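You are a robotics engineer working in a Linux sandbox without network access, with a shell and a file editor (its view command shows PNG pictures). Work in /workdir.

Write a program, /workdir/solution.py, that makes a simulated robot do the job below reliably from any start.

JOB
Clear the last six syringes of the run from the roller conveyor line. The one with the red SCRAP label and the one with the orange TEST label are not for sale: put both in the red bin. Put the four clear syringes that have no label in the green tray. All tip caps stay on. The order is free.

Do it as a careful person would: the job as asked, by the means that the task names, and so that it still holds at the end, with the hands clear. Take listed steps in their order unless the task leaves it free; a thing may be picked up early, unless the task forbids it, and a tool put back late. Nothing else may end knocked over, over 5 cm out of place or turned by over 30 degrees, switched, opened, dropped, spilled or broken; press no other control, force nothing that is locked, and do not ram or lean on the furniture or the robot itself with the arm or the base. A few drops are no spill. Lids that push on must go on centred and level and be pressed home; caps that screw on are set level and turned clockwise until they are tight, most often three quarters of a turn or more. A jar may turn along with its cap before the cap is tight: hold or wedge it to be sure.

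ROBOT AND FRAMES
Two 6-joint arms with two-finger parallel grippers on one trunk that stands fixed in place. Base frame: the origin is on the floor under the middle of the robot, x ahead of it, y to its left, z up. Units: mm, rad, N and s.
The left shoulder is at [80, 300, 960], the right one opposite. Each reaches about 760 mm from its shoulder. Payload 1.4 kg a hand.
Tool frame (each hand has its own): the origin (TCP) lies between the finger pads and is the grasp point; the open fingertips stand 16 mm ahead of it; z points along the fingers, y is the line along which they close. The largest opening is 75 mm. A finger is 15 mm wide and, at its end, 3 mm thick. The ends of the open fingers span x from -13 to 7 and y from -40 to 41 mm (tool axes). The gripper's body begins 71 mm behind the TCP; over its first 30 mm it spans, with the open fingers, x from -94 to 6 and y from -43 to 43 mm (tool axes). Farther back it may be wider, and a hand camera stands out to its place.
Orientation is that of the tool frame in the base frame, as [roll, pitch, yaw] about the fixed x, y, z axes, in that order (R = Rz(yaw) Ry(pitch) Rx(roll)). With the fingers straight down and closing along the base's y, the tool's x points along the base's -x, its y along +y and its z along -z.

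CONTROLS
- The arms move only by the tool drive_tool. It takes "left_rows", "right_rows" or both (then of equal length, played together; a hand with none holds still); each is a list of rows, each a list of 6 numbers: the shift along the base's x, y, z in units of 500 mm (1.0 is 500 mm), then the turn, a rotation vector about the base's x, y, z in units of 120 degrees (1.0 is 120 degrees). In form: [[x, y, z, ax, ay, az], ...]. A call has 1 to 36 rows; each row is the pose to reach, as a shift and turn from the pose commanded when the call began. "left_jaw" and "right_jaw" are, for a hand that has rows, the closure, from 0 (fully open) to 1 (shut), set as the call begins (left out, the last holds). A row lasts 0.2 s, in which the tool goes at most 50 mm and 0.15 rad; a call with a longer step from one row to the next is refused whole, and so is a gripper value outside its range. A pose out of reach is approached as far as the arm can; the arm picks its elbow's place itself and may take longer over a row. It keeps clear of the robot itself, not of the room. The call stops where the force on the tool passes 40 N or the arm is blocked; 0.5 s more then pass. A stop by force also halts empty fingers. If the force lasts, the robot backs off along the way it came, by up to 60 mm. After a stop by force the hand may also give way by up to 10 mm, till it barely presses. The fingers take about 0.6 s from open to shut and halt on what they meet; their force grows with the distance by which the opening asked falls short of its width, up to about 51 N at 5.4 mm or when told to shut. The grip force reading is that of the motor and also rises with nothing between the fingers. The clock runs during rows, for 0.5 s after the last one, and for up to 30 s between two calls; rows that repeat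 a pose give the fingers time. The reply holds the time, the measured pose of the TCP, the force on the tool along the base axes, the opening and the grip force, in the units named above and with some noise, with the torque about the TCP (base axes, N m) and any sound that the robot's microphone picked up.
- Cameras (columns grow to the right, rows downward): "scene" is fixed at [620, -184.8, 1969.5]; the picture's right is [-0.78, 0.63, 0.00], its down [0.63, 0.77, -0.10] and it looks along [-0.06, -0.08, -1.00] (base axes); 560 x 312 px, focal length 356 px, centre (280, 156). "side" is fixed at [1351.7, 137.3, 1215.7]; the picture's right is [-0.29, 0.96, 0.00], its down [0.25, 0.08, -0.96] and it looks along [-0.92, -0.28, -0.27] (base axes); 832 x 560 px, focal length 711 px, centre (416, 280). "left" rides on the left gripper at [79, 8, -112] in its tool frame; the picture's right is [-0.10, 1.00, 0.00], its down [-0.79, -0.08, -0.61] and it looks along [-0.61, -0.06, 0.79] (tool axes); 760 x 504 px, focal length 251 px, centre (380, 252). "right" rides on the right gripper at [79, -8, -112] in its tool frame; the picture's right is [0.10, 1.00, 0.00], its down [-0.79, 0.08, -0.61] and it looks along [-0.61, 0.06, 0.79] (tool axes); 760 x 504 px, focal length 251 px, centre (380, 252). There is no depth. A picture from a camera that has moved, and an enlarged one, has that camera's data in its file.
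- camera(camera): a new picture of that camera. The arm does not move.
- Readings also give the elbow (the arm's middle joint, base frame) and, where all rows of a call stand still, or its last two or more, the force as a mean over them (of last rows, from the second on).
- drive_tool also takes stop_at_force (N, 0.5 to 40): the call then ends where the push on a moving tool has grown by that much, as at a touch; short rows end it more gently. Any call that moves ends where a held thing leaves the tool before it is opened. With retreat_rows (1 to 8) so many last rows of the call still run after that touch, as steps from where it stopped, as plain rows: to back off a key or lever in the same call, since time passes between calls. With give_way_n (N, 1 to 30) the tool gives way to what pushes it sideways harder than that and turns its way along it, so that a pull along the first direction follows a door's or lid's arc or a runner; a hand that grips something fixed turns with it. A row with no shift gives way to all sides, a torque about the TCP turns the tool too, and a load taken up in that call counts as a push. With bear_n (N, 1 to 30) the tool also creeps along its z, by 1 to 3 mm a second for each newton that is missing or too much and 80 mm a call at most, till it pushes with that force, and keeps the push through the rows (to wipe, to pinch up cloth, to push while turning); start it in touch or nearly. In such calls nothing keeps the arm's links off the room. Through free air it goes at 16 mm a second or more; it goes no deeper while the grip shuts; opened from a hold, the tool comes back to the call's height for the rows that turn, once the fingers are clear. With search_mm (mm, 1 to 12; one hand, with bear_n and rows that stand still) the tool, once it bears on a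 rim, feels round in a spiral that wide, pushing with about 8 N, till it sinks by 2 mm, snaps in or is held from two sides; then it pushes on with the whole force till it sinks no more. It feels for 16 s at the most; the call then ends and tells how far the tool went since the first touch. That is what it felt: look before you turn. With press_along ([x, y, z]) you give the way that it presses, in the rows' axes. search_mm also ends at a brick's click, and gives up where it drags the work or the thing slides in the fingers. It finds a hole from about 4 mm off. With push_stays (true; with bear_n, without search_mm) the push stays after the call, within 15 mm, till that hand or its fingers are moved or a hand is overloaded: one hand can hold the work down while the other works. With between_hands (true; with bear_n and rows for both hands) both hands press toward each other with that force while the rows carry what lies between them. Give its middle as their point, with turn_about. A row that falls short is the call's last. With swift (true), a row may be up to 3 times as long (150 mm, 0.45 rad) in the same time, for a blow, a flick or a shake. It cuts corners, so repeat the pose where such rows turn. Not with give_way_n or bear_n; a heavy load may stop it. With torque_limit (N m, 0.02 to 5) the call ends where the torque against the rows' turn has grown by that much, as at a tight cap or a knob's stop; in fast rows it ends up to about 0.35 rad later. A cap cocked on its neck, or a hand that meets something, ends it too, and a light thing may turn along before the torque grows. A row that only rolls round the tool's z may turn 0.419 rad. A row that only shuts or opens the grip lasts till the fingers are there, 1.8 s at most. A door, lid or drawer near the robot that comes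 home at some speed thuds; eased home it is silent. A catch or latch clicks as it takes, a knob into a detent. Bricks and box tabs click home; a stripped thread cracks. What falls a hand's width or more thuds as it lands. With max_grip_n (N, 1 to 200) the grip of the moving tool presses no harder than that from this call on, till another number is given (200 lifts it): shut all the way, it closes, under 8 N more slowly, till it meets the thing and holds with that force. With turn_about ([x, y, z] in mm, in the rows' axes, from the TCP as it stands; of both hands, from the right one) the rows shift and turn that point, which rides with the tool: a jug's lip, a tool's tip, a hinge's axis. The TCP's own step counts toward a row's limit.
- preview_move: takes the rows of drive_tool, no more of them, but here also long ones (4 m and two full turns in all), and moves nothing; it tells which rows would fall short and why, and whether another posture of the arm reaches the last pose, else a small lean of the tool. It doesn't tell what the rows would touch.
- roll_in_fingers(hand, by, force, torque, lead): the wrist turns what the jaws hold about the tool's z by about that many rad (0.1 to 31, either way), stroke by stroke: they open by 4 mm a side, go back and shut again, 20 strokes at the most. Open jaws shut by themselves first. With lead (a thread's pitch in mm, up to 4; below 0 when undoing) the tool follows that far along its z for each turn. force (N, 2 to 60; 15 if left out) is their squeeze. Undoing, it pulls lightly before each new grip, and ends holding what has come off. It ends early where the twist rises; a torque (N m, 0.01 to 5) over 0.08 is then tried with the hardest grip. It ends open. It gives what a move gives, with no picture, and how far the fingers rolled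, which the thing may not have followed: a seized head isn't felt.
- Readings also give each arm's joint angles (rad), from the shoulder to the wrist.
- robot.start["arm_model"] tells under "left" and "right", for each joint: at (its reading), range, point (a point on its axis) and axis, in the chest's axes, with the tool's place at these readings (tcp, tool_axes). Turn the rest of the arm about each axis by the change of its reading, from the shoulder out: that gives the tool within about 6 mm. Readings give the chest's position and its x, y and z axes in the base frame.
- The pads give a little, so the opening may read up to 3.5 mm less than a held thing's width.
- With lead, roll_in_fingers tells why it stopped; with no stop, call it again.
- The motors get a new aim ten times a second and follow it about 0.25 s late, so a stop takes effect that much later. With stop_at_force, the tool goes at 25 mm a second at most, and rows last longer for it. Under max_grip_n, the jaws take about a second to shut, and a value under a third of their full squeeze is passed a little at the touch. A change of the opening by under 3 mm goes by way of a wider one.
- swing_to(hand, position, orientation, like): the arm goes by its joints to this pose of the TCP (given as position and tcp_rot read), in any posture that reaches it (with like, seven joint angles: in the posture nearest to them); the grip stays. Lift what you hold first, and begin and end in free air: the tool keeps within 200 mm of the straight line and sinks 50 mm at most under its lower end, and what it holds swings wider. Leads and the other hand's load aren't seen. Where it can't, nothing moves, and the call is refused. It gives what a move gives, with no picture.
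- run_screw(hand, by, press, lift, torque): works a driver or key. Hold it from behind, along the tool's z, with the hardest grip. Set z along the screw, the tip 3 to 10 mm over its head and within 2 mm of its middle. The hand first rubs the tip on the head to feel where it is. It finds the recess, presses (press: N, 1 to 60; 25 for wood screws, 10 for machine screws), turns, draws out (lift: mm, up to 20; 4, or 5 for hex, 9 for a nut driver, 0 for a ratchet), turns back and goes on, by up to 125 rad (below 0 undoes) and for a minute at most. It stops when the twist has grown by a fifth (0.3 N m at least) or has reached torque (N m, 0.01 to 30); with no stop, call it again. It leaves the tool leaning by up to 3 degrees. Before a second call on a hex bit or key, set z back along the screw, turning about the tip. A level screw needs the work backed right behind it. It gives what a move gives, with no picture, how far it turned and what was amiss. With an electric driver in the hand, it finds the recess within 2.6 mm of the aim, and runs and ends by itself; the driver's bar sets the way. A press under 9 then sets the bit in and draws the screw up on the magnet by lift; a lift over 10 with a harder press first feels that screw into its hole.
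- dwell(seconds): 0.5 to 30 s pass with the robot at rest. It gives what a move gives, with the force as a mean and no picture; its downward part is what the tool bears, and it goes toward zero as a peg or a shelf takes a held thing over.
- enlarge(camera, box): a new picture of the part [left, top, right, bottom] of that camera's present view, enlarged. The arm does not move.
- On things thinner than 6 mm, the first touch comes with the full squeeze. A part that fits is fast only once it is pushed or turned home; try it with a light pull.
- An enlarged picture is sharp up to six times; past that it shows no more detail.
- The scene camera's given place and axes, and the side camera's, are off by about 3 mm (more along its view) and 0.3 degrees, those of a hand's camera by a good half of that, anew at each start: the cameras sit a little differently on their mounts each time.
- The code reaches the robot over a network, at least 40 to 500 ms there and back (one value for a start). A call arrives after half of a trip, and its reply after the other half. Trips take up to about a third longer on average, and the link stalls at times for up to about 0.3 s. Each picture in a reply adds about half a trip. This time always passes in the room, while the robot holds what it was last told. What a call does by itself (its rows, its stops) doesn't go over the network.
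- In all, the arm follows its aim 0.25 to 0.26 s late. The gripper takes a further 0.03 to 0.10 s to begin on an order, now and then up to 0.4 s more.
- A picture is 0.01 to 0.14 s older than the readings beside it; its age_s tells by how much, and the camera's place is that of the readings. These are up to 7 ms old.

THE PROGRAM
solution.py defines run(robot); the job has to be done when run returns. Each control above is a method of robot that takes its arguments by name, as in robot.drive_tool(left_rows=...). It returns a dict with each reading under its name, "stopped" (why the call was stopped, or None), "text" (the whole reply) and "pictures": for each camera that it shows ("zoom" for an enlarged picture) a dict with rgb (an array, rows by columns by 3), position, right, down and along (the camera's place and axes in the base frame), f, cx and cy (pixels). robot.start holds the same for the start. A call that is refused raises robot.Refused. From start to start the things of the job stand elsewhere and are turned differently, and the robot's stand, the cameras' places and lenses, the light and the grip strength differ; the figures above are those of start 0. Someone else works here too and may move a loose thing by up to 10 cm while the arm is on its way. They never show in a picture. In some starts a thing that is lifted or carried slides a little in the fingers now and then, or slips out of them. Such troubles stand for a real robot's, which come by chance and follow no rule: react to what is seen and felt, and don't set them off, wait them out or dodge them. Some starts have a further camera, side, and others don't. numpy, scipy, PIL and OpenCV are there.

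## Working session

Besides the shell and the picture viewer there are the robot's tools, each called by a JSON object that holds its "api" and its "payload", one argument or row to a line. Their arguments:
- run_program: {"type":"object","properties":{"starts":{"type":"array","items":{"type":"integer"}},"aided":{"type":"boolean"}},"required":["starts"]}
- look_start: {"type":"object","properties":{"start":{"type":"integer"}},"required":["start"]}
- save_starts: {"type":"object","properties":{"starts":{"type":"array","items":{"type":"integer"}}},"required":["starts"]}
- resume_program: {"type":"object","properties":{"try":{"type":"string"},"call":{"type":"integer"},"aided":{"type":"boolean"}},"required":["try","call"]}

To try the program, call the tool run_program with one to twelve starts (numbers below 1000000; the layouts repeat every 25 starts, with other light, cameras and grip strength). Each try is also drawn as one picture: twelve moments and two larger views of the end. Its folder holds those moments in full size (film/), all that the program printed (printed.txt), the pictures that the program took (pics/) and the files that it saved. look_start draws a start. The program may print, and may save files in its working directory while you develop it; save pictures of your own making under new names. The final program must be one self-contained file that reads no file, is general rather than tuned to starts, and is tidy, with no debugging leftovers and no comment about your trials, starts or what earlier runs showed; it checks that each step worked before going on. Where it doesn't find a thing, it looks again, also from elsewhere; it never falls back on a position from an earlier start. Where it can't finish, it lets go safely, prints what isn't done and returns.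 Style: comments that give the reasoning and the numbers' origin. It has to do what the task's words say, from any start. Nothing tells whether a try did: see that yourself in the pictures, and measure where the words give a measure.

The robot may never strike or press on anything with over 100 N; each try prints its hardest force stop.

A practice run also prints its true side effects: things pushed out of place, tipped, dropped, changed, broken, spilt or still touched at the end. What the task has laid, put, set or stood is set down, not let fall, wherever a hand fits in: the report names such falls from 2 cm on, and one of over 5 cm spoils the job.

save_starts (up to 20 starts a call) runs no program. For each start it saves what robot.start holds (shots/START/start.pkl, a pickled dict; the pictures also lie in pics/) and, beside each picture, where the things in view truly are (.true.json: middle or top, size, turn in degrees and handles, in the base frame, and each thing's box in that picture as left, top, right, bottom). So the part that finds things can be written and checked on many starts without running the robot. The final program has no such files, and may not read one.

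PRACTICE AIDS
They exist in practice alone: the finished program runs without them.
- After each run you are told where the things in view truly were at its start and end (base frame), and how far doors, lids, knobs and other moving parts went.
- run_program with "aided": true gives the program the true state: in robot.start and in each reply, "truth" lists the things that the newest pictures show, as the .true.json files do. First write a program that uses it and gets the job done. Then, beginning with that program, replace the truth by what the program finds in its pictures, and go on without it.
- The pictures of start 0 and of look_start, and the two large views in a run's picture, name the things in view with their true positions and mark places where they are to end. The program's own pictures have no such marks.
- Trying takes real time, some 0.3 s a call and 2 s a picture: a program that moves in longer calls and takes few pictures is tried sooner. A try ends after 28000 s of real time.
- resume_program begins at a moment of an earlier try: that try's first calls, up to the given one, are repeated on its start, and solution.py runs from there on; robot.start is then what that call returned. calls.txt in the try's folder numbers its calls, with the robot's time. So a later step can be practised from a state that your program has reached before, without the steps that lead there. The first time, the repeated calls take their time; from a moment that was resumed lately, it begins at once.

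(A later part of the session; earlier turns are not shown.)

View /workdir/view/a.png

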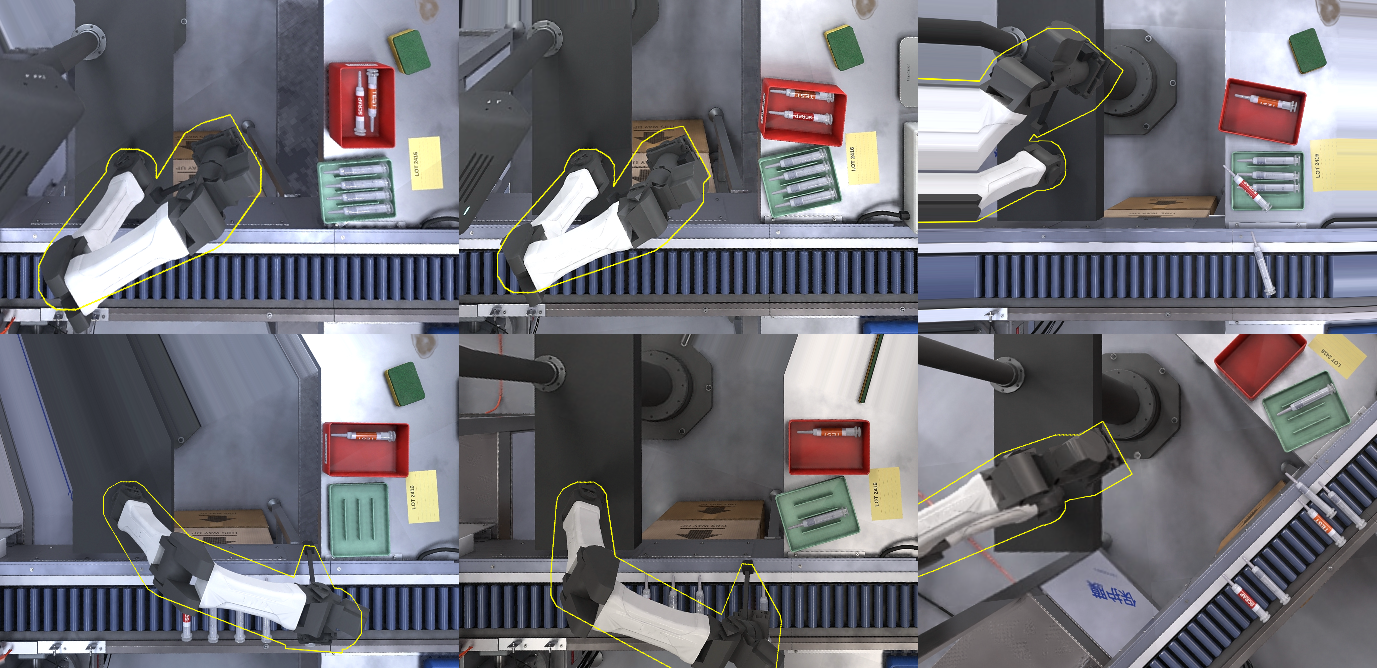

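```bash
cd /workdir; ls; wc -l src/*; cat src/a_geometry.py src/b_arm.py
```

```text
calls.py
dev.py
dev_aided.py
dl.py
dv.py
e1.py
e2.py
e3.py
e4.py
e4s.py
ed.py
fits.py
fric.py
fric2.py
held.py
kin.py
lib.py
loads.py
mk.sh
mosaic.py
nn.sh
nudge.py
old
pics
reach.py
replay.py
rj.py
runs
shots
solution.py
src
start0
sv.py
t1.py
t2.py
t3.py
t4.py
t5.py
t_box.py
t_conv.py
t_far.py
t_fing.py
t_fit.py
t_lead.py
t_load.py
t_load2.py
t_load3.py
t_plan.py
t_reach.py
t_spot.py
t_survey.py
tk.py
truth.py
tv.py
view
x_cap.py
x_drop.py
x_two.py
  106 src/a_geometry.py
  135 src/b_arm.py
  287 src/c_vision.py
  136 src/d_cell.py
  162 src/e_survey.py
  130 src/f_motion.py
  131 src/g_plan.py
  384 src/h_job.py
 1471 total
import itertools
from contextlib import suppress
from dataclasses import dataclass

import cv2
import numpy as np
from scipy.linalg import eigh
from scipy.spatial.transform import Rotation

DEG = np.pi / 180
UP = np.array([0.0, 0.0, 1.0])

# Sizes of the cell's fixed parts and of the goods (mm), measured in enlarged pictures.
TABLE_Z = 860.0
ROLLER_Z, ROLLER_R, ROLLER_HALF, PITCH = 879.0, 10.5, 47.5, 31.75
VALLEY_Z = 890.3        # axis of a barrel that rests on two rollers
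BARREL_R, FLANGE_R, HALF_LENGTH = 9.0, 13.5, 75.0
LABEL = (-38.0, 14.0)   # the coloured stretch of a label, from the syringe's middle
LYING = 11.0            # a syringe on a flat floor: its middle above that floor
WALL = 2.5              # walls and floors of tray and bin
TRAY_SIZE, BIN_SIZE = (176.0, 142.0, 20.0), (185.0, 125.0, 75.0)
LANE, RIB_HALF, RIB_TOP = 34.0, 50.0, 16.0
GAP_HALF, RAIL_TOP = 55.0, 885.0    # the rails on both sides of the rollers
RAIL_HALF, LINE_HALF, LINE_TOP = 78.0, 118.0, 890.0     # the covers outside these

COUNT = 6
FARTHEST = 800.0        # mm from the arm's foot; it grasps nothing farther off
GRIP_FORCE = 30.0       # N
SLACK = 20.0            # mm of reach to keep in hand, for the arm's sag and for corrections
TRAVEL_GAP = 20.0       # mm between the travelling hand and anything else


# ---------------------------------------------------------------- poses

def pose(R, p):
    """4 x 4 poses from rotations and places; like most helpers here it takes batches."""
    R, p = np.asarray(R, float), np.asarray(p, float)
    T = np.zeros(np.broadcast_shapes(R.shape[:-2], p.shape[:-1]) + (4, 4))
    T[..., :3, :3], T[..., :3, 3], T[..., 3, 3] = R, p, 1.0
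    return T


def turn(vector):
    """Rotation matrices from rotation vectors."""
    vector = np.asarray(vector, float)
    return Rotation.from_rotvec(vector.reshape(-1, 3)).as_matrix().reshape(vector.shape + (3,))


def about(axis, angle):
    return turn(np.multiply.outer(angle, np.eye(3)[axis]))


def turn_of(R):
    return Rotation.from_matrix(R).as_rotvec()


def level(x, y, z, heading):
    return pose(about(2, heading), np.stack(np.broadcast_arrays(x, y, z), -1))


def heading_of(T):
    return np.arctan2(T[..., 1, 0], T[..., 0, 0])


def shifted(T, shift):
    return pose(T[..., :3, :3], T[..., :3, 3] + shift)


def carry(T, points):
    """Points given in the frame T, in T's parent frame."""
    return points @ np.swapaxes(T[..., :3, :3], -1, -2) + T[..., None, :3, 3]


def place_in(T, point):
    """A point of the parent frame, in the frame T."""
    return (point - T[:3, 3]) @ T[:3, :3]


def unit(v):
    return v / np.linalg.norm(v, axis=-1, keepdims=True)


def wrap(angle):
    return (angle + np.pi) % (2 * np.pi) - np.pi


def ramp(value, zero, one):
    return np.clip((value - zero) / (one - zero), 0, 1)


def grid(*axes):
    """Every combination of the given values, one flat array per axis."""
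    return [a.ravel() for a in np.meshgrid(*axes, indexing="ij")]


def polyline(corners, spacing):
    corners = np.asarray(corners, float)
    parts = [np.linspace(a, b, int(np.ceil(np.linalg.norm(b - a) / spacing)) or 1, endpoint=False)
             for a, b in zip(corners, corners[1:])]
    return np.concatenate(parts + [corners[-1:]])


def tool_turn(heading, pitch, roll):
    """Fingers down with the tool's x (the camera's side) at this heading; then rolled about that
    level line and pitched about the closing line. A negative pitch lowers the camera."""
    return about(2, heading) @ about(0, np.pi + np.asarray(roll)) @ about(1, pitch)


# ---------------------------------------------------------------- reach and clearance

class Reach:
    """Closed-form kinematics of the right arm, from the robot's own arm model.

    The first joint swings an upright plane, the next three pitch within it, and the last two
    axes cross in the wrist point, which is fixed in the tool frame."""

    def __init__(self, start):
        model = start["arm_model"]["right"]
        real = [i for i, axis in enumerate(model["axis"]) if np.any(axis)]
        at, self.limits, point, axis = (np.array(model[key], float)[real]
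                                        for key in ("at", "range", "point", "axis"))
        chest = pose(np.array(start["chest axes"]).T, start["chest position"])
        point, axis = carry(chest, point), unit(axis) @ chest[:3, :3].T
        tool = chest @ pose(np.array(model["tool_axes"]).T, model["tcp"])
        wrist = point[5] + axis[5] * ((point[4] - point[5]) @ axis[5])
        self.wrist = place_in(tool, wrist)
        self.foot = point[0]
        outward = np.cross(axis[1], UP)
        chain = np.array([point[1], point[2], point[3], wrist]) - self.foot
        chain = chain @ outward + 1j * chain[:, 2]      # the arm's plane as complex numbers
        self.shoulder, self.links = chain[0], np.abs(np.diff(chain))
        self.point, self.axis, self.at, self.home = point, axis, at, tool
        self.zero = np.zeros(6)
        self.zero = at - self.joints(tool)[0]

    def moves(self, q):
        """How each link has moved from the start at these joint angles."""
        turns = turn(self.axis * (q - self.at)[:, None])
        return list(itertools.accumulate(pose(turns, self.point - np.einsum("nij,nj->ni", turns, self.point)), np.matmul))

    def tool(self, q):
        return self.moves(q)[-1] @ self.home

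    def solids(self, T):
        """The arm with its tool at T, as convex solids: the hand, and 55 mm round each link."""
        places = [carry(move, point[None]) for move, point in zip(self.moves(self.joints(T)[0]), self.point)]
        places.append(carry(T, np.array([[-40.0, 0.0, -90.0]])))
        ball = 55 * unit(np.transpose(grid(*[[-1, -0.4, 0.4, 1]] * 3)))
        return [np.concatenate([a + ball, b + ball]) for a, b in zip(places, places[1:])] + [carry(T, hand_points(75))]

    def joints(self, T):
        """Joint angles (elbow up) for tool poses, and the stretch left in the arm (mm)."""
        x, z = T[..., :3, 0], T[..., :3, 2]
        wrist = T[..., :3, :3] @ self.wrist + T[..., :3, 3] - self.foot
        outward = unit(wrist * [1, 1, 0])
        across = np.cross(UP, outward)
        last = unit(np.sum(z * outward, -1)[..., None] * outward + z[..., 2:] * UP)
        hand = np.sum(last * outward, -1) + 1j * last[..., 2]
        upper, lower, short = self.links
        span = np.sum(wrist * outward, -1) + 1j * wrist[..., 2] - short * hand - self.shoulder
        bend = np.arccos(np.clip((abs(span) ** 2 - upper ** 2 - lower ** 2) / (2 * upper * lower), -1, 1))
        rise = np.angle(span) + np.arctan2(lower * np.sin(bend), upper + lower * np.cos(bend))
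        fifth = np.cross(across, last)
        q = np.stack([np.arctan2(outward[..., 1], outward[..., 0]), -rise, bend,
                      rise - bend - np.angle(hand), -np.arcsin(np.clip(np.sum(z * across, -1), -1, 1)),
                      np.arctan2(np.sum(np.cross(fifth, x) * z, -1), np.sum(fifth * x, -1))], -1)
        middle = self.limits.mean(1)
        return wrap(q + self.zero - middle) + middle, upper + lower - abs(span)

    def slack(self, T, joints=slice(None)):
        """How far poses are from the edge of the workspace, in mm. A joint's spare angle counts
        by a lever of 150 mm, about the distance from the wrist to the fingertips."""
        q, stretch = self.joints(T)
        spare = np.minimum(q - self.limits[:, 0], self.limits[:, 1] - q)[..., joints].min(-1)
        return np.minimum(stretch, 150 * spare)

    def bearing(self, p):
        """Heading from places back to the arm's foot: there the last joint is in mid-range."""
        return np.arctan2(self.foot[1] - p[..., 1], self.foot[0] - p[..., 0])

    def leaned(self, T, slack):
        """The poses, each leaned outward about its TCP just enough to have that much slack."""
        axis = np.cross(UP, unit((self.foot - T[:, :3, 3]) * [1, 1, 0]))
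        leans = np.arange(0, 60, 0.25) * DEG
        tries = pose(turn(axis[:, None] * leans[:, None]) @ T[:, None, :3, :3], T[:, None, :3, 3])
        # A lean that gains less than 0.3 mm a degree is not worth making.
        worth = np.minimum(self.slack(tries, [3]), slack) - 0.3 * leans / DEG
        return tries[np.arange(len(T)), worth.argmax(1)]


# A finger's outline in the tool frame, measured in pictures: for some heights z, its edge on
# the camera's side, its sloping back edge, and its thickness.
FINGER_Z = np.array([-55.0, -44.0, -31.0, -12.0, 16.0])
FINGER_FRONT = np.array([12.0, 11.0, 10.0, 8.4, 6.0])
FINGER_BACK = np.array([-92.0, -67.0, -47.0, -29.0, -6.0])
FINGER_THICK = np.array([19.0, 15.5, 11.0, 5.5, 2.5])
TIP = np.array([0.0, 0.0, 16.0])


def hand_points(opening):
    """Points on the fingers, the gripper's body, the camera and its rod, in the tool frame."""
    points = []
    for z in (16, 13, 10, 6, 2, -3, -9, -16, -24, -33, -44, -55):
        front, back, thick = (np.interp(z, FINGER_Z, v) for v in (FINGER_FRONT, FINGER_BACK, FINGER_THICK))
        for side in (-1, 1):
            y = side * (opening / 2 + thick)
            points.append(polyline([[back, y, z], [front, y, z]], 6 if z > 0 else 16))
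    for back, front, y, z in ((-94, 8, 45, -66), (-94, 8, 45, -84), (-94, 8, 45, -101),
                              (-77, -11, 35, -125), (-77, -11, 35, -165)):
        points.append(polyline([[front, -y, z], [front, y, z], [back, y, z], [back, -y, z], [front, -y, z]], 18))
    points.append(polyline([[-14, -5, -109], [72, -8, -109]], 11))
    points.append(np.array([(x, y, z) for y in (-19, -8, 3)
                            for x, z in ((71, -120), (89, -106), (102, -123), (84, -137))]))
    return np.concatenate(points)


def block(T, x, y, half_x, half_y, top):
    """An upright obstacle, placed in the frame T: middle, heading, half sizes and top height."""
    return [*carry(T, np.array([[x, y, 0.0]]))[0, :2], heading_of(T), half_x, half_y, top]


def box_blocks(T, size):
    x, y, top = size[0] / 2, size[1] / 2, TABLE_Z + size[2]
    return ([block(T, 0, 0, x, y, TABLE_Z + WALL)]
            + [block(T, s * (x - WALL / 2), 0, WALL / 2, y, top) for s in (-1, 1)]
            + [block(T, 0, s * (y - WALL / 2), x, WALL / 2, top) for s in (-1, 1)])


def lift_needed(points, margin, blocks):
    """How far each set of points must rise to stay `margin` clear of all blocks and the table.
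    Blocks reach down to the floor, so a pose that is clear can also be left straight upward."""
    points = points.astype(np.float32)
    ground = np.full(points.shape[:-1], TABLE_Z, np.float32)
    low, high = (extreme(points[..., :2].reshape(-1, 2), 0, initial=start) for extreme, start in ((np.min, 1e6), (np.max, -1e6)))
    for x, y, heading, half_x, half_y, top in np.float32(blocks):
        if np.any(np.maximum(low - (x, y), (x, y) - high) > half_x + half_y + 2 * np.max(margin)):
            continue
        dx, dy, c, s = points[..., 0] - x, points[..., 1] - y, np.cos(heading), np.sin(heading)
        over = (abs(c * dx + s * dy) < half_x + margin) & (abs(c * dy - s * dx) < half_y + margin)
        ground[over] = np.maximum(ground[over], top)
    return (ground + margin - points[..., 2]).max(-1)
```

```bash
cd /workdir; cat src/c_vision.py src/d_cell.py
```

```text
# ---------------------------------------------------------------- pictures

LIGHT, BLUE, GREEN, RED = range(4)      # the channels of View.features
ANY = 4                                 # stands for a change of either sign in any of them


class View:
    """A picture with its camera."""

    def __init__(self, picture):
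        axes = np.column_stack([picture[key] for key in ("right", "down", "along")])
        self.camera = pose(Rotation.from_matrix(axes).as_matrix(), picture["position"])
        self.f = picture["f"]
        self.centre = np.array([picture["cx"], picture["cy"]]) - 0.5    # arrays index pixel middles
        self.rgb = picture["rgb"]
        self.size = np.array(self.rgb.shape[1::-1])
        # Logarithms turn contrasts into differences that do not depend on the exposure; the
        # offset keeps the grain of black parts small. Barrels and both labels are light in the
        # red channel, where the rollers are dark.
        r, g, b = cv2.split(np.log(cv2.GaussianBlur(np.float32(self.rgb), (0, 0), 0.7) + 25))
        self.features = cv2.merge([r, b, np.minimum(g - r, g - b), r - np.maximum(g, b)])

    @property
    def eye(self):
        return self.camera[:3, 3]

    def depth(self, points):
        return (points - self.eye) @ self.camera[:3, 2]

    def pixels(self, points):
        local = (points - self.eye) @ self.camera[:3, :3]
        return self.centre + self.f * local[..., :2] / np.maximum(local[..., 2:], 1.0)

    def shows(self, points, border=0):
        px = self.pixels(points)
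        return (self.depth(points) > 15) & np.all((px >= border) & (px <= self.size - 1 - border), -1)

    def on_plane(self, px, z):
        rays = np.insert((px - self.centre) / self.f, 2, 1.0, -1) @ self.camera[:3, :3].T
        return self.eye + rays * (z - self.eye[2]) / rays[..., 2:]


def sample(image, px):
    px = np.float32(px)
    return cv2.remap(image, px[..., 0], px[..., 1], cv2.INTER_LINEAR, borderMode=cv2.BORDER_REPLICATE)


@dataclass
class Edges:
    """Points at which a model expects an edge, with the edge's normal in the picture. A step has
    `gain` x `channel` higher on the inner side; a ridge is a thin light line of that half width."""
    points: np.ndarray
    normals: np.ndarray
    channel: np.ndarray
    gain: np.ndarray
    ridge: np.ndarray

    @staticmethod
    def along(view, corners, spacing, channel, gain, ridge=0.0):
        """Edges along a line that runs clockwise round its thing in the picture, `spacing` px apart."""
        fine = polyline(corners, 0.5)
        steps = np.diff(view.pixels(fine), axis=0)
        length = np.linalg.norm(steps, axis=1) * view.shows(fine[1:], 3)
        marks = np.flatnonzero(np.diff(np.cumsum(length) // spacing, prepend=0))
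        normals = steps[marks] @ [[0, -1], [1, 0]] / length[marks, None]
        same = np.ones(len(marks))
        return Edges(fine[marks], normals, np.full(len(marks), channel), gain * same,
                     ridge * view.f / view.depth(fine[marks]))

    @staticmethod
    def joined(parts):
        return Edges(*(np.concatenate(v) for v in zip(*(vars(part).values() for part in parts))))

    def only(self, chosen):
        return Edges(*(v[chosen] for v in vars(self).values()))


def silhouette(view, points):
    """The closed, clockwise line of those points of a convex solid that bound it in the picture."""
    points = points[view.depth(points) > 15]
    if len(points) < 3:
        return points[:0]
    order = cv2.convexHull(np.float32(view.pixels(points)), returnPoints=False).ravel()
    return points[np.append(order, order[0])]


def painted(view, things):
    """A picture of which thing (1, 2, ...; each a list of convex solids) covers each pixel."""
    image = np.zeros(view.size[::-1], np.uint8)
    for number, solids in enumerate(things, 1):
        for solid in solids:
            line = silhouette(view, solid)
            if len(line):
                cv2.fillConvexPoly(image, np.int32(np.round(view.pixels(line) * 4)), number, shift=2)
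    return image


def look_up(image, px):
    px = np.clip(np.round(px).astype(int), 0, np.array(image.shape[1::-1]) - 1)
    return image[px[..., 1], px[..., 0]]


def uncovered(view, solids):
    """A filter that drops the edges which these solids may cover."""
    covered = cv2.dilate(painted(view, [solids]), np.ones((7, 7)))
    return lambda edges: edges and edges.only(look_up(covered, view.pixels(edges.points)) == 0)


def outlines(view, things, spacing=6):
    """The visible outlines of things, each given as (convex solids, channel, gain)."""
    things = sorted(things, key=lambda thing: -np.linalg.norm(thing[0][0].mean(0) - view.eye))
    owner = painted(view, [thing[0] for thing in things])
    parts = []
    for number, (solids, channel, gain) in enumerate(things, 1):
        for solid in solids:
            line = silhouette(view, solid)
            if len(line):
                edges = Edges.along(view, line, spacing, channel, gain)
                px, out = view.pixels(edges.points), 2.5 * edges.normals
                parts.append(edges.only((look_up(owner, px - out) == number) & (look_up(owner, px + out) < number)))
    return Edges.joined(parts) if parts else None


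def revolved(T, profile):
    """A convex solid of revolution about T's x axis, from (x, radius) pairs."""
    angles = np.arange(24) * 15 * DEG
    return carry(T, np.array([(x, r * np.cos(a), r * np.sin(a)) for x, r in profile for a in angles]))


# Barrel with its shoulder, tip cap, and flange with the plunger's disc; x points to the cap.
SYRINGE_PARTS = (((-66, BARREL_R), (30, BARREL_R), (34.5, 7.5), (37.5, 4.5)),
                 ((37.5, 4.2), (72, 3.1), (HALF_LENGTH, 1.8)),
                 ((-HALF_LENGTH, 12), (-68, FLANGE_R), (-65.5, FLANGE_R)))


def syringe_solids(T):
    return [revolved(T, part) for part in SYRINGE_PARTS]


def rollers(line, first, last):
    """These rollers, as things for `outlines`: blue, with black gaps between them."""
    profile = ((-ROLLER_HALF, 9), (1.5 - ROLLER_HALF, ROLLER_R), (ROLLER_HALF - 1.5, ROLLER_R), (ROLLER_HALF, 9))
    return [([revolved(line @ level(0, k * PITCH, 0, 0), profile)], BLUE, 4.0) for k in range(first, last + 1)]


def hand_solids(T, opening):
    """Both fingers in convex slices, and the gripper's body. In pictures the gap between the
    fingers is 1.6 mm wider than the opening reads."""
    solids = [np.array(list(itertools.product((-94, 12), (-46, 46), (-58, -100))), float)]
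    for side, i in itertools.product((-1, 1), range(len(FINGER_Z) - 1)):
        solids.append(np.array([(x[k], side * (opening / 2 + 0.8 + out * FINGER_THICK[k]), FINGER_Z[k])
                                for k in (i, i + 1) for x in (FINGER_FRONT, FINGER_BACK) for out in (0, 1)]))
    return [carry(T, solid) for solid in solids]


def rounded(size, inset, z):
    """A closed line `inset` mm inside a box's outer wall; the corners have a radius of 8 mm."""
    angles = np.linspace(0, np.pi / 2, 5)
    arcs = [np.c_[sx * (size[0] / 2 - 8) + (8 - inset) * np.cos(angles + k * np.pi / 2),
                  sy * (size[1] / 2 - 8) + (8 - inset) * np.sin(angles + k * np.pi / 2), np.full(5, z)]
            for k, (sx, sy) in enumerate(((1, 1), (-1, 1), (-1, -1), (1, -1)))]
    return np.concatenate(arcs + [arcs[0][:1]])


def box_solid(T, box):
    return carry(T, np.concatenate([polyline(rounded(box.size, 0, z), 12) for z in (0, box.size[2] - 0.5)]))


def box_edges(view, T, box, spacing=6):
    """A box's outline against the table, and the light tops of its rim and of the tray's ribs.
    The outline's foot is left out, since the steel table mirrors the wall there."""
    line = silhouette(view, box_solid(T, box))
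    if not len(line):
        return None
    outline = Edges.along(view, line, spacing / 2, box.channel, 1.4 / box.tint)
    parts = [outline.only(place_in(T, outline.points)[:, 2] > 0.3 * box.size[2])]
    ridges = [rounded(box.size, WALL / 2, box.size[2])]
    if box is TRAY:
        ridges += [np.array([[-RIB_HALF, y, RIB_TOP], [RIB_HALF, y, RIB_TOP]]) for y in (-LANE, 0, LANE)]
    ridges = Edges.joined([Edges.along(view, carry(T, ridge), spacing, LIGHT, 6.0, WALL / 2) for ridge in ridges])
    # Where the rim borders on the table, glare may make it the darker of the two.
    inside = cv2.distanceTransform(painted(view, [[line]]), cv2.DIST_L2, 3)
    return Edges.joined(parts + [ridges.only(look_up(inside, view.pixels(ridges.points)) > ridges.ridge + 3)])


def responses(view, edges, reach):
    """How much the picture looks like each edge, 0 to 1, at offsets of -reach to reach px along
    its normal. Values saturate, so that a glint counts no more than a plain clear edge."""
    pad = 8
    offsets = np.arange(-reach - pad, reach + pad + 1)
    px = view.pixels(edges.points)[:, None] + offsets[:, None] * edges.normals[:, None]
    sideways = edges.normals[:, None] @ [[0, 1], [-1, 0]]
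    profile = sum(sample(view.features, px + k * sideways) for k in (-1.5, 0, 1.5)) / 3
    rows, at = np.arange(len(px))[:, None], np.arange(pad, len(offsets) - pad)
    width = np.clip(np.round(edges.ridge + 1.5).astype(int), 2, pad)[:, None]
    inner, outer = profile[rows, at - width], profile[rows, at + width]
    ridge = profile[rows, at] - (inner + outer) / 2 - abs(inner - outer) / 3
    change = np.where(edges.ridge[:, None, None] > 0, ridge, profile[rows, at - 1] - profile[rows, at + 1])
    # The tray's green is pale, so it counts four times.
    change = np.dstack([change, np.linalg.norm(change * [1, 1, 4, 1], axis=-1)])[rows[:, 0], :, edges.channel]
    return np.tanh(np.maximum(change * edges.gain[:, None], 0))


@dataclass
class Fit:
    move: np.ndarray    # takes the model from where it was expected to where the picture shows it
    support: float      # the share of the model's edges that are then found in place
    weakest: float      # the same share, among the edges that pin down the least certain motion


def twists(shifts=(), turns=()):
    """The ways in which a model may be off, as one standard deviation each: shifts in mm and
    rotation vectors in rad."""
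    return np.array([[*v, 0, 0, 0] for v in shifts] + [[0, 0, 0, *v] for v in turns], float)


def coarse_step(response, slope, random):
    """The motion that puts the most edges on strong responses, by a random search that narrows."""
    rows, reach, count = np.arange(len(slope)), response.shape[1] // 2, slope.shape[1]
    tries = random.normal(size=(3000, count))
    for blur in reach / np.array([7, 10, 14, 20, 28]):
        soft = cv2.GaussianBlur(np.pad(response, ((0, 0), (1, 1))), (int(3 * blur) * 2 + 3, 1), blur)
        soft -= soft.mean(1, keepdims=True)
        soft[:, [0, -1]] = 0
        score = soft[rows, np.clip(np.round(tries @ slope.T).astype(int) + reach + 1, 0, 2 * reach + 2)].mean(1)
        best = tries[np.argsort(-score * np.exp(-np.sum(tries ** 2, 1) / 80))[:30]]
        jitter = np.linalg.cholesky(np.linalg.inv(slope.T @ slope / len(rows) + blur ** 2 * np.eye(count)))
        scattered = np.repeat(best, 40, 0) + 0.5 * blur * random.normal(size=(1200, count)) @ jitter.T
        tries = np.concatenate([best, scattered])
    return tries[0]


def fine_step(response, slope, amounts, step):
    """Robust least squares from `step` on, held toward zero amounts; also which edges are in place."""
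    rows, reach = np.arange(len(slope)), response.shape[1] // 2
    offsets = np.arange(-reach, reach + 1)
    for window in (3.0, 2.0, 1.5, 1.5):
        weight = response ** 3 * np.exp(-0.5 * ((offsets - (slope @ step)[:, None]) / window) ** 2)
        peak = np.clip(weight.argmax(1), 2, 2 * reach - 2)
        near = peak[:, None] + np.arange(-2, 3)
        local = np.take_along_axis(response, near, 1) ** 3 + 1e-9
        found = np.sum(local * offsets[near], 1) / local.sum(1)
        # Neighbouring edges share their errors, so each counts as if it were 2 px uncertain.
        trust = response[rows, peak] * np.exp(-0.5 * ((found - slope @ step) / window) ** 2) / 2.0 ** 2
        step = np.linalg.solve(slope.T @ (trust[:, None] * slope) + np.eye(len(step)),
                               slope.T @ (trust * found) - amounts)
    return step, (response[rows, peak] > 0.25) & (abs(found - slope @ step) < 1.5)


def fit_edges(view, edges_at, freedom, pivot, restarts=0):
    """Move a model until its edges lie on those of the picture.

    edges_at(move) gives the edges of the moved model, and `freedom` the twists (about `pivot`)
    that are allowed. A coarse search over the whole freedom comes first, so that the least squares
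    do not settle on a neighbouring roller or rib. A poor fit is begun anew from other poses."""
    random, ones = np.random.default_rng(0), np.eye(len(freedom))

    def motion(amounts):
        twist = amounts @ freedom
        R = turn(twist[3:])
        return pose(R, pivot + twist[:3] - R @ pivot)

    def fit_from(amounts):
        for is_first in (True, False, False):
            edges = edges_at(motion(amounts))
            if edges is None or len(edges.points) < 20:
                return Fit(np.eye(4), 0.0, 0.0)
            # By how many pixels each edge moves along its normal, for each twist.
            moved = np.array([view.pixels(carry(motion(0.01 * one), edges.points)) for one in ones])
            slope = np.sum((moved - view.pixels(edges.points)) * edges.normals, -1).T / 0.01
            reach = int(np.clip(2.5 * np.percentile(np.linalg.norm(slope, axis=1), 92) + 6, 8, 60))
            response = responses(view, edges, reach if is_first else 8)
            step = coarse_step(response, slope, random) if is_first else np.zeros(len(ones))
            step, in_place = fine_step(response, slope, amounts, step)
            amounts = amounts + step
        # A box that has slid lengthwise still matches along its sides; only its ends tell.
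        shares = eigh(*(part.T @ part + 4 * ones for part in (slope[in_place], slope)), eigvals_only=True)
        return Fit(motion(amounts), in_place.mean(), shares.min())

    best = fit_from(np.zeros(len(ones)))
    for _ in range(restarts):
        if best.support > 0.8 and best.weakest > 0.3:
            break
        best = max(best, fit_from(random.normal(size=len(ones))), key=lambda fit: fit.support + fit.weakest / 4)
    return best


# ---------------------------------------------------------------- what is known of the cell

@dataclass(frozen=True)
class Box:
    name: str
    size: tuple
    channel: int
    tint: float     # how far its colour channel lies above that of the grey table


TRAY = Box("green tray", TRAY_SIZE, GREEN, 0.14)
BIN = Box("red bin", BIN_SIZE, RED, 0.6)
LINE = Box("conveyor", (2 * LINE_HALF, np.inf, LINE_TOP - TABLE_Z), BLUE, 0.25)


@dataclass(eq=False)
class Syringe:
    pose: np.ndarray    # at mid-length, x toward the cap
    labelled: bool

    @property
    def box(self):
        return BIN if self.labelled else TRAY

    def coincides(self, other):
        """Whether most of this barrel lies where the other syringe is."""
        barrel = place_in(other.pose, carry(self.pose, np.outer(np.linspace(-65, 35, 11), [1, 0, 0])))
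        return np.mean((abs(barrel[:, 0]) < HALF_LENGTH) & (abs(barrel[:, 1]) < 1.5 * BARREL_R)) > 0.5

    def blocks(self):
        z = self.pose[2, 3]
        return [block(self.pose, -70, 0, 5, FLANGE_R, z + FLANGE_R),
                block(self.pose, -14, 0, 52, BARREL_R, z + BARREL_R),
                block(self.pose, 56, 0, 19, 4, z + 4)]


class Cell:
    """The conveyor's frame (x along a roller, y along the line), the boxes' poses and the syringes."""

    def __init__(self, line=None, blocked=()):
        self.line, self.boxes, self.syringes = line, {}, []
        self.blocked = list(blocked)    # places where something unseen stopped a syringe on its way down

    @property
    def complete(self):
        return self.line is not None and len(self.boxes) == 2

    def blocks(self, without=None):
        if not self.complete:
            return [block(np.eye(4), 0, 0, 2000, 2000, TABLE_Z + BIN_SIZE[2])]
        # The rollers' crowns are left out: the fingertips are meant to touch them.
        found = [block(self.line, side * (LINE_HALF + inner) / 2, 0, (LINE_HALF - inner) / 2, 900, top)
                 for side in (-1, 1) for inner, top in ((GAP_HALF, RAIL_TOP), (RAIL_HALF, LINE_TOP))]
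        found.append(block(self.line, 0, 0, LINE_HALF, 900, ROLLER_Z - 4))
        found += [block(self.boxes[TRAY], 0, y, RIB_HALF, WALL / 2, TABLE_Z + RIB_TOP) for y in (-LANE, 0, LANE)]
        found += [wall for box, T in self.boxes.items() for wall in box_blocks(T, box.size)]
        return found + [part for s in self.syringes if s is not without for part in s.blocks()]

    def beyond(self, box, points):
        """How far points lie outside a box's walls, seen from above; negative inside."""
        return (abs(place_in(self.boxes[box], points)[..., :2]) - np.array(box.size[:2]) / 2).max(-1)

    def box_round(self, point):
        return next((box for box in self.boxes if self.beyond(box, point) < 0), None)

    def over_line(self, points):
        return abs(place_in(self.line, points)[..., 0]) < LINE_HALF

    def within_bounds(self, points):
        """Where a syringe can have got to: the conveyor, and the table round the boxes."""
        return self.over_line(points) | (np.minimum(self.beyond(TRAY, points), self.beyond(BIN, points)) < 160)

    def in_valley(self, T):
        return bool(self.over_line(T[:3, 3])) and abs(T[2, 3] - VALLEY_Z) < 0.01

    def crowd(self, spots, radius):
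        """How many syringes or blocked places lie within that radius of each spot."""
        places = [s.pose[:3, 3] for s in self.syringes] + self.blocked
        return sum(np.linalg.norm(spots[:, :2, 3] - place[:2], axis=1) < radius for place in places)

    def landmark_by(self, syringe):
        place = syringe.pose[:3, 3]
        return LINE if self.over_line(place) else min(self.boxes, key=lambda box: self.beyond(box, place))

    def is_done(self, syringe):
        ends = carry(syringe.pose, np.outer([-HALF_LENGTH, HALF_LENGTH], [1, 0, 0]))
        return self.beyond(syringe.box, ends).max() < 3

    def resting(self, T, eye):
        """The pose of a syringe that is seen from `eye` as if it were at T, on what lies under it."""
        def at_height(z):
            return level(*(eye + (T[:3, 3] - eye) * (z - eye[2]) / (T[2, 3] - eye[2])), heading_of(T))

        low = at_height(TABLE_Z + WALL + LYING)
        if self.box_round(low[:3, 3]):
            return low
        if not self.over_line(T[:3, 3]):
            return at_height(TABLE_Z + LYING)
        local = np.linalg.inv(self.line) @ at_height(VALLEY_Z)
        valley = (np.floor(local[1, 3] / PITCH) + 0.5) * PITCH
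        if abs(local[1, 0]) < np.sin(8 * DEG) and abs(local[0, 3]) < GAP_HALF:
            return self.line @ level(local[0, 3], valley, VALLEY_Z - ROLLER_Z, np.pi * (local[0, 0] < 0))
        return at_height(LINE_TOP + LYING)

    def above_covers(self, edges, eye):
        """Those edges on the conveyor that its side covers do not hide from the eye."""
        points, eye = place_in(self.line, edges.points), place_in(self.line, eye)
        part = np.clip((GAP_HALF - np.sign(eye[0]) * points[:, 0]) / np.maximum(abs(eye[0] - points[:, 0]), 1), 0, 1)
        return edges.only(points[:, 2] + part * (eye[2] - points[:, 2]) > LINE_TOP - ROLLER_Z)

    def contrast(self, T):
        """The channel and gain by which a syringe at T stands out from its ground."""
        box = self.box_round(T[:3, 3])
        if box:
            return box.channel, -1.2 / box.tint
        return (LIGHT, 4.0) if self.in_valley(T) else (ANY, 3.0)

    def fit_syringe(self, view, T, mm, visible=lambda edges: edges):
        """Fit the outline of a syringe that is expected within some `mm` of T."""
        if self.in_valley(T):
            freedom = twists([mm * T[:3, 0], min(0.2 * mm, 1.5) * T[:3, 1]])
        else:
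            freedom = twists([mm * T[:3, 0], 0.6 * mm * T[:3, 1], 0.3 * mm * UP],
                             [0.6 * mm * DEG * UP, 0.4 * mm * DEG * T[:3, 1]])
        channel, gain = self.contrast(T)

        def edges_at(move):
            edges = outlines(view, [(syringe_solids(move @ T), channel, gain)], 3)
            if edges and channel == RED:
                # A label does not show against the red bin.
                edges = edges.only(np.digitize(place_in(move @ T, edges.points)[:, 0], LABEL) != 1)
            return visible(edges)

        return fit_edges(view, edges_at, freedom, T[:3, 3])
```

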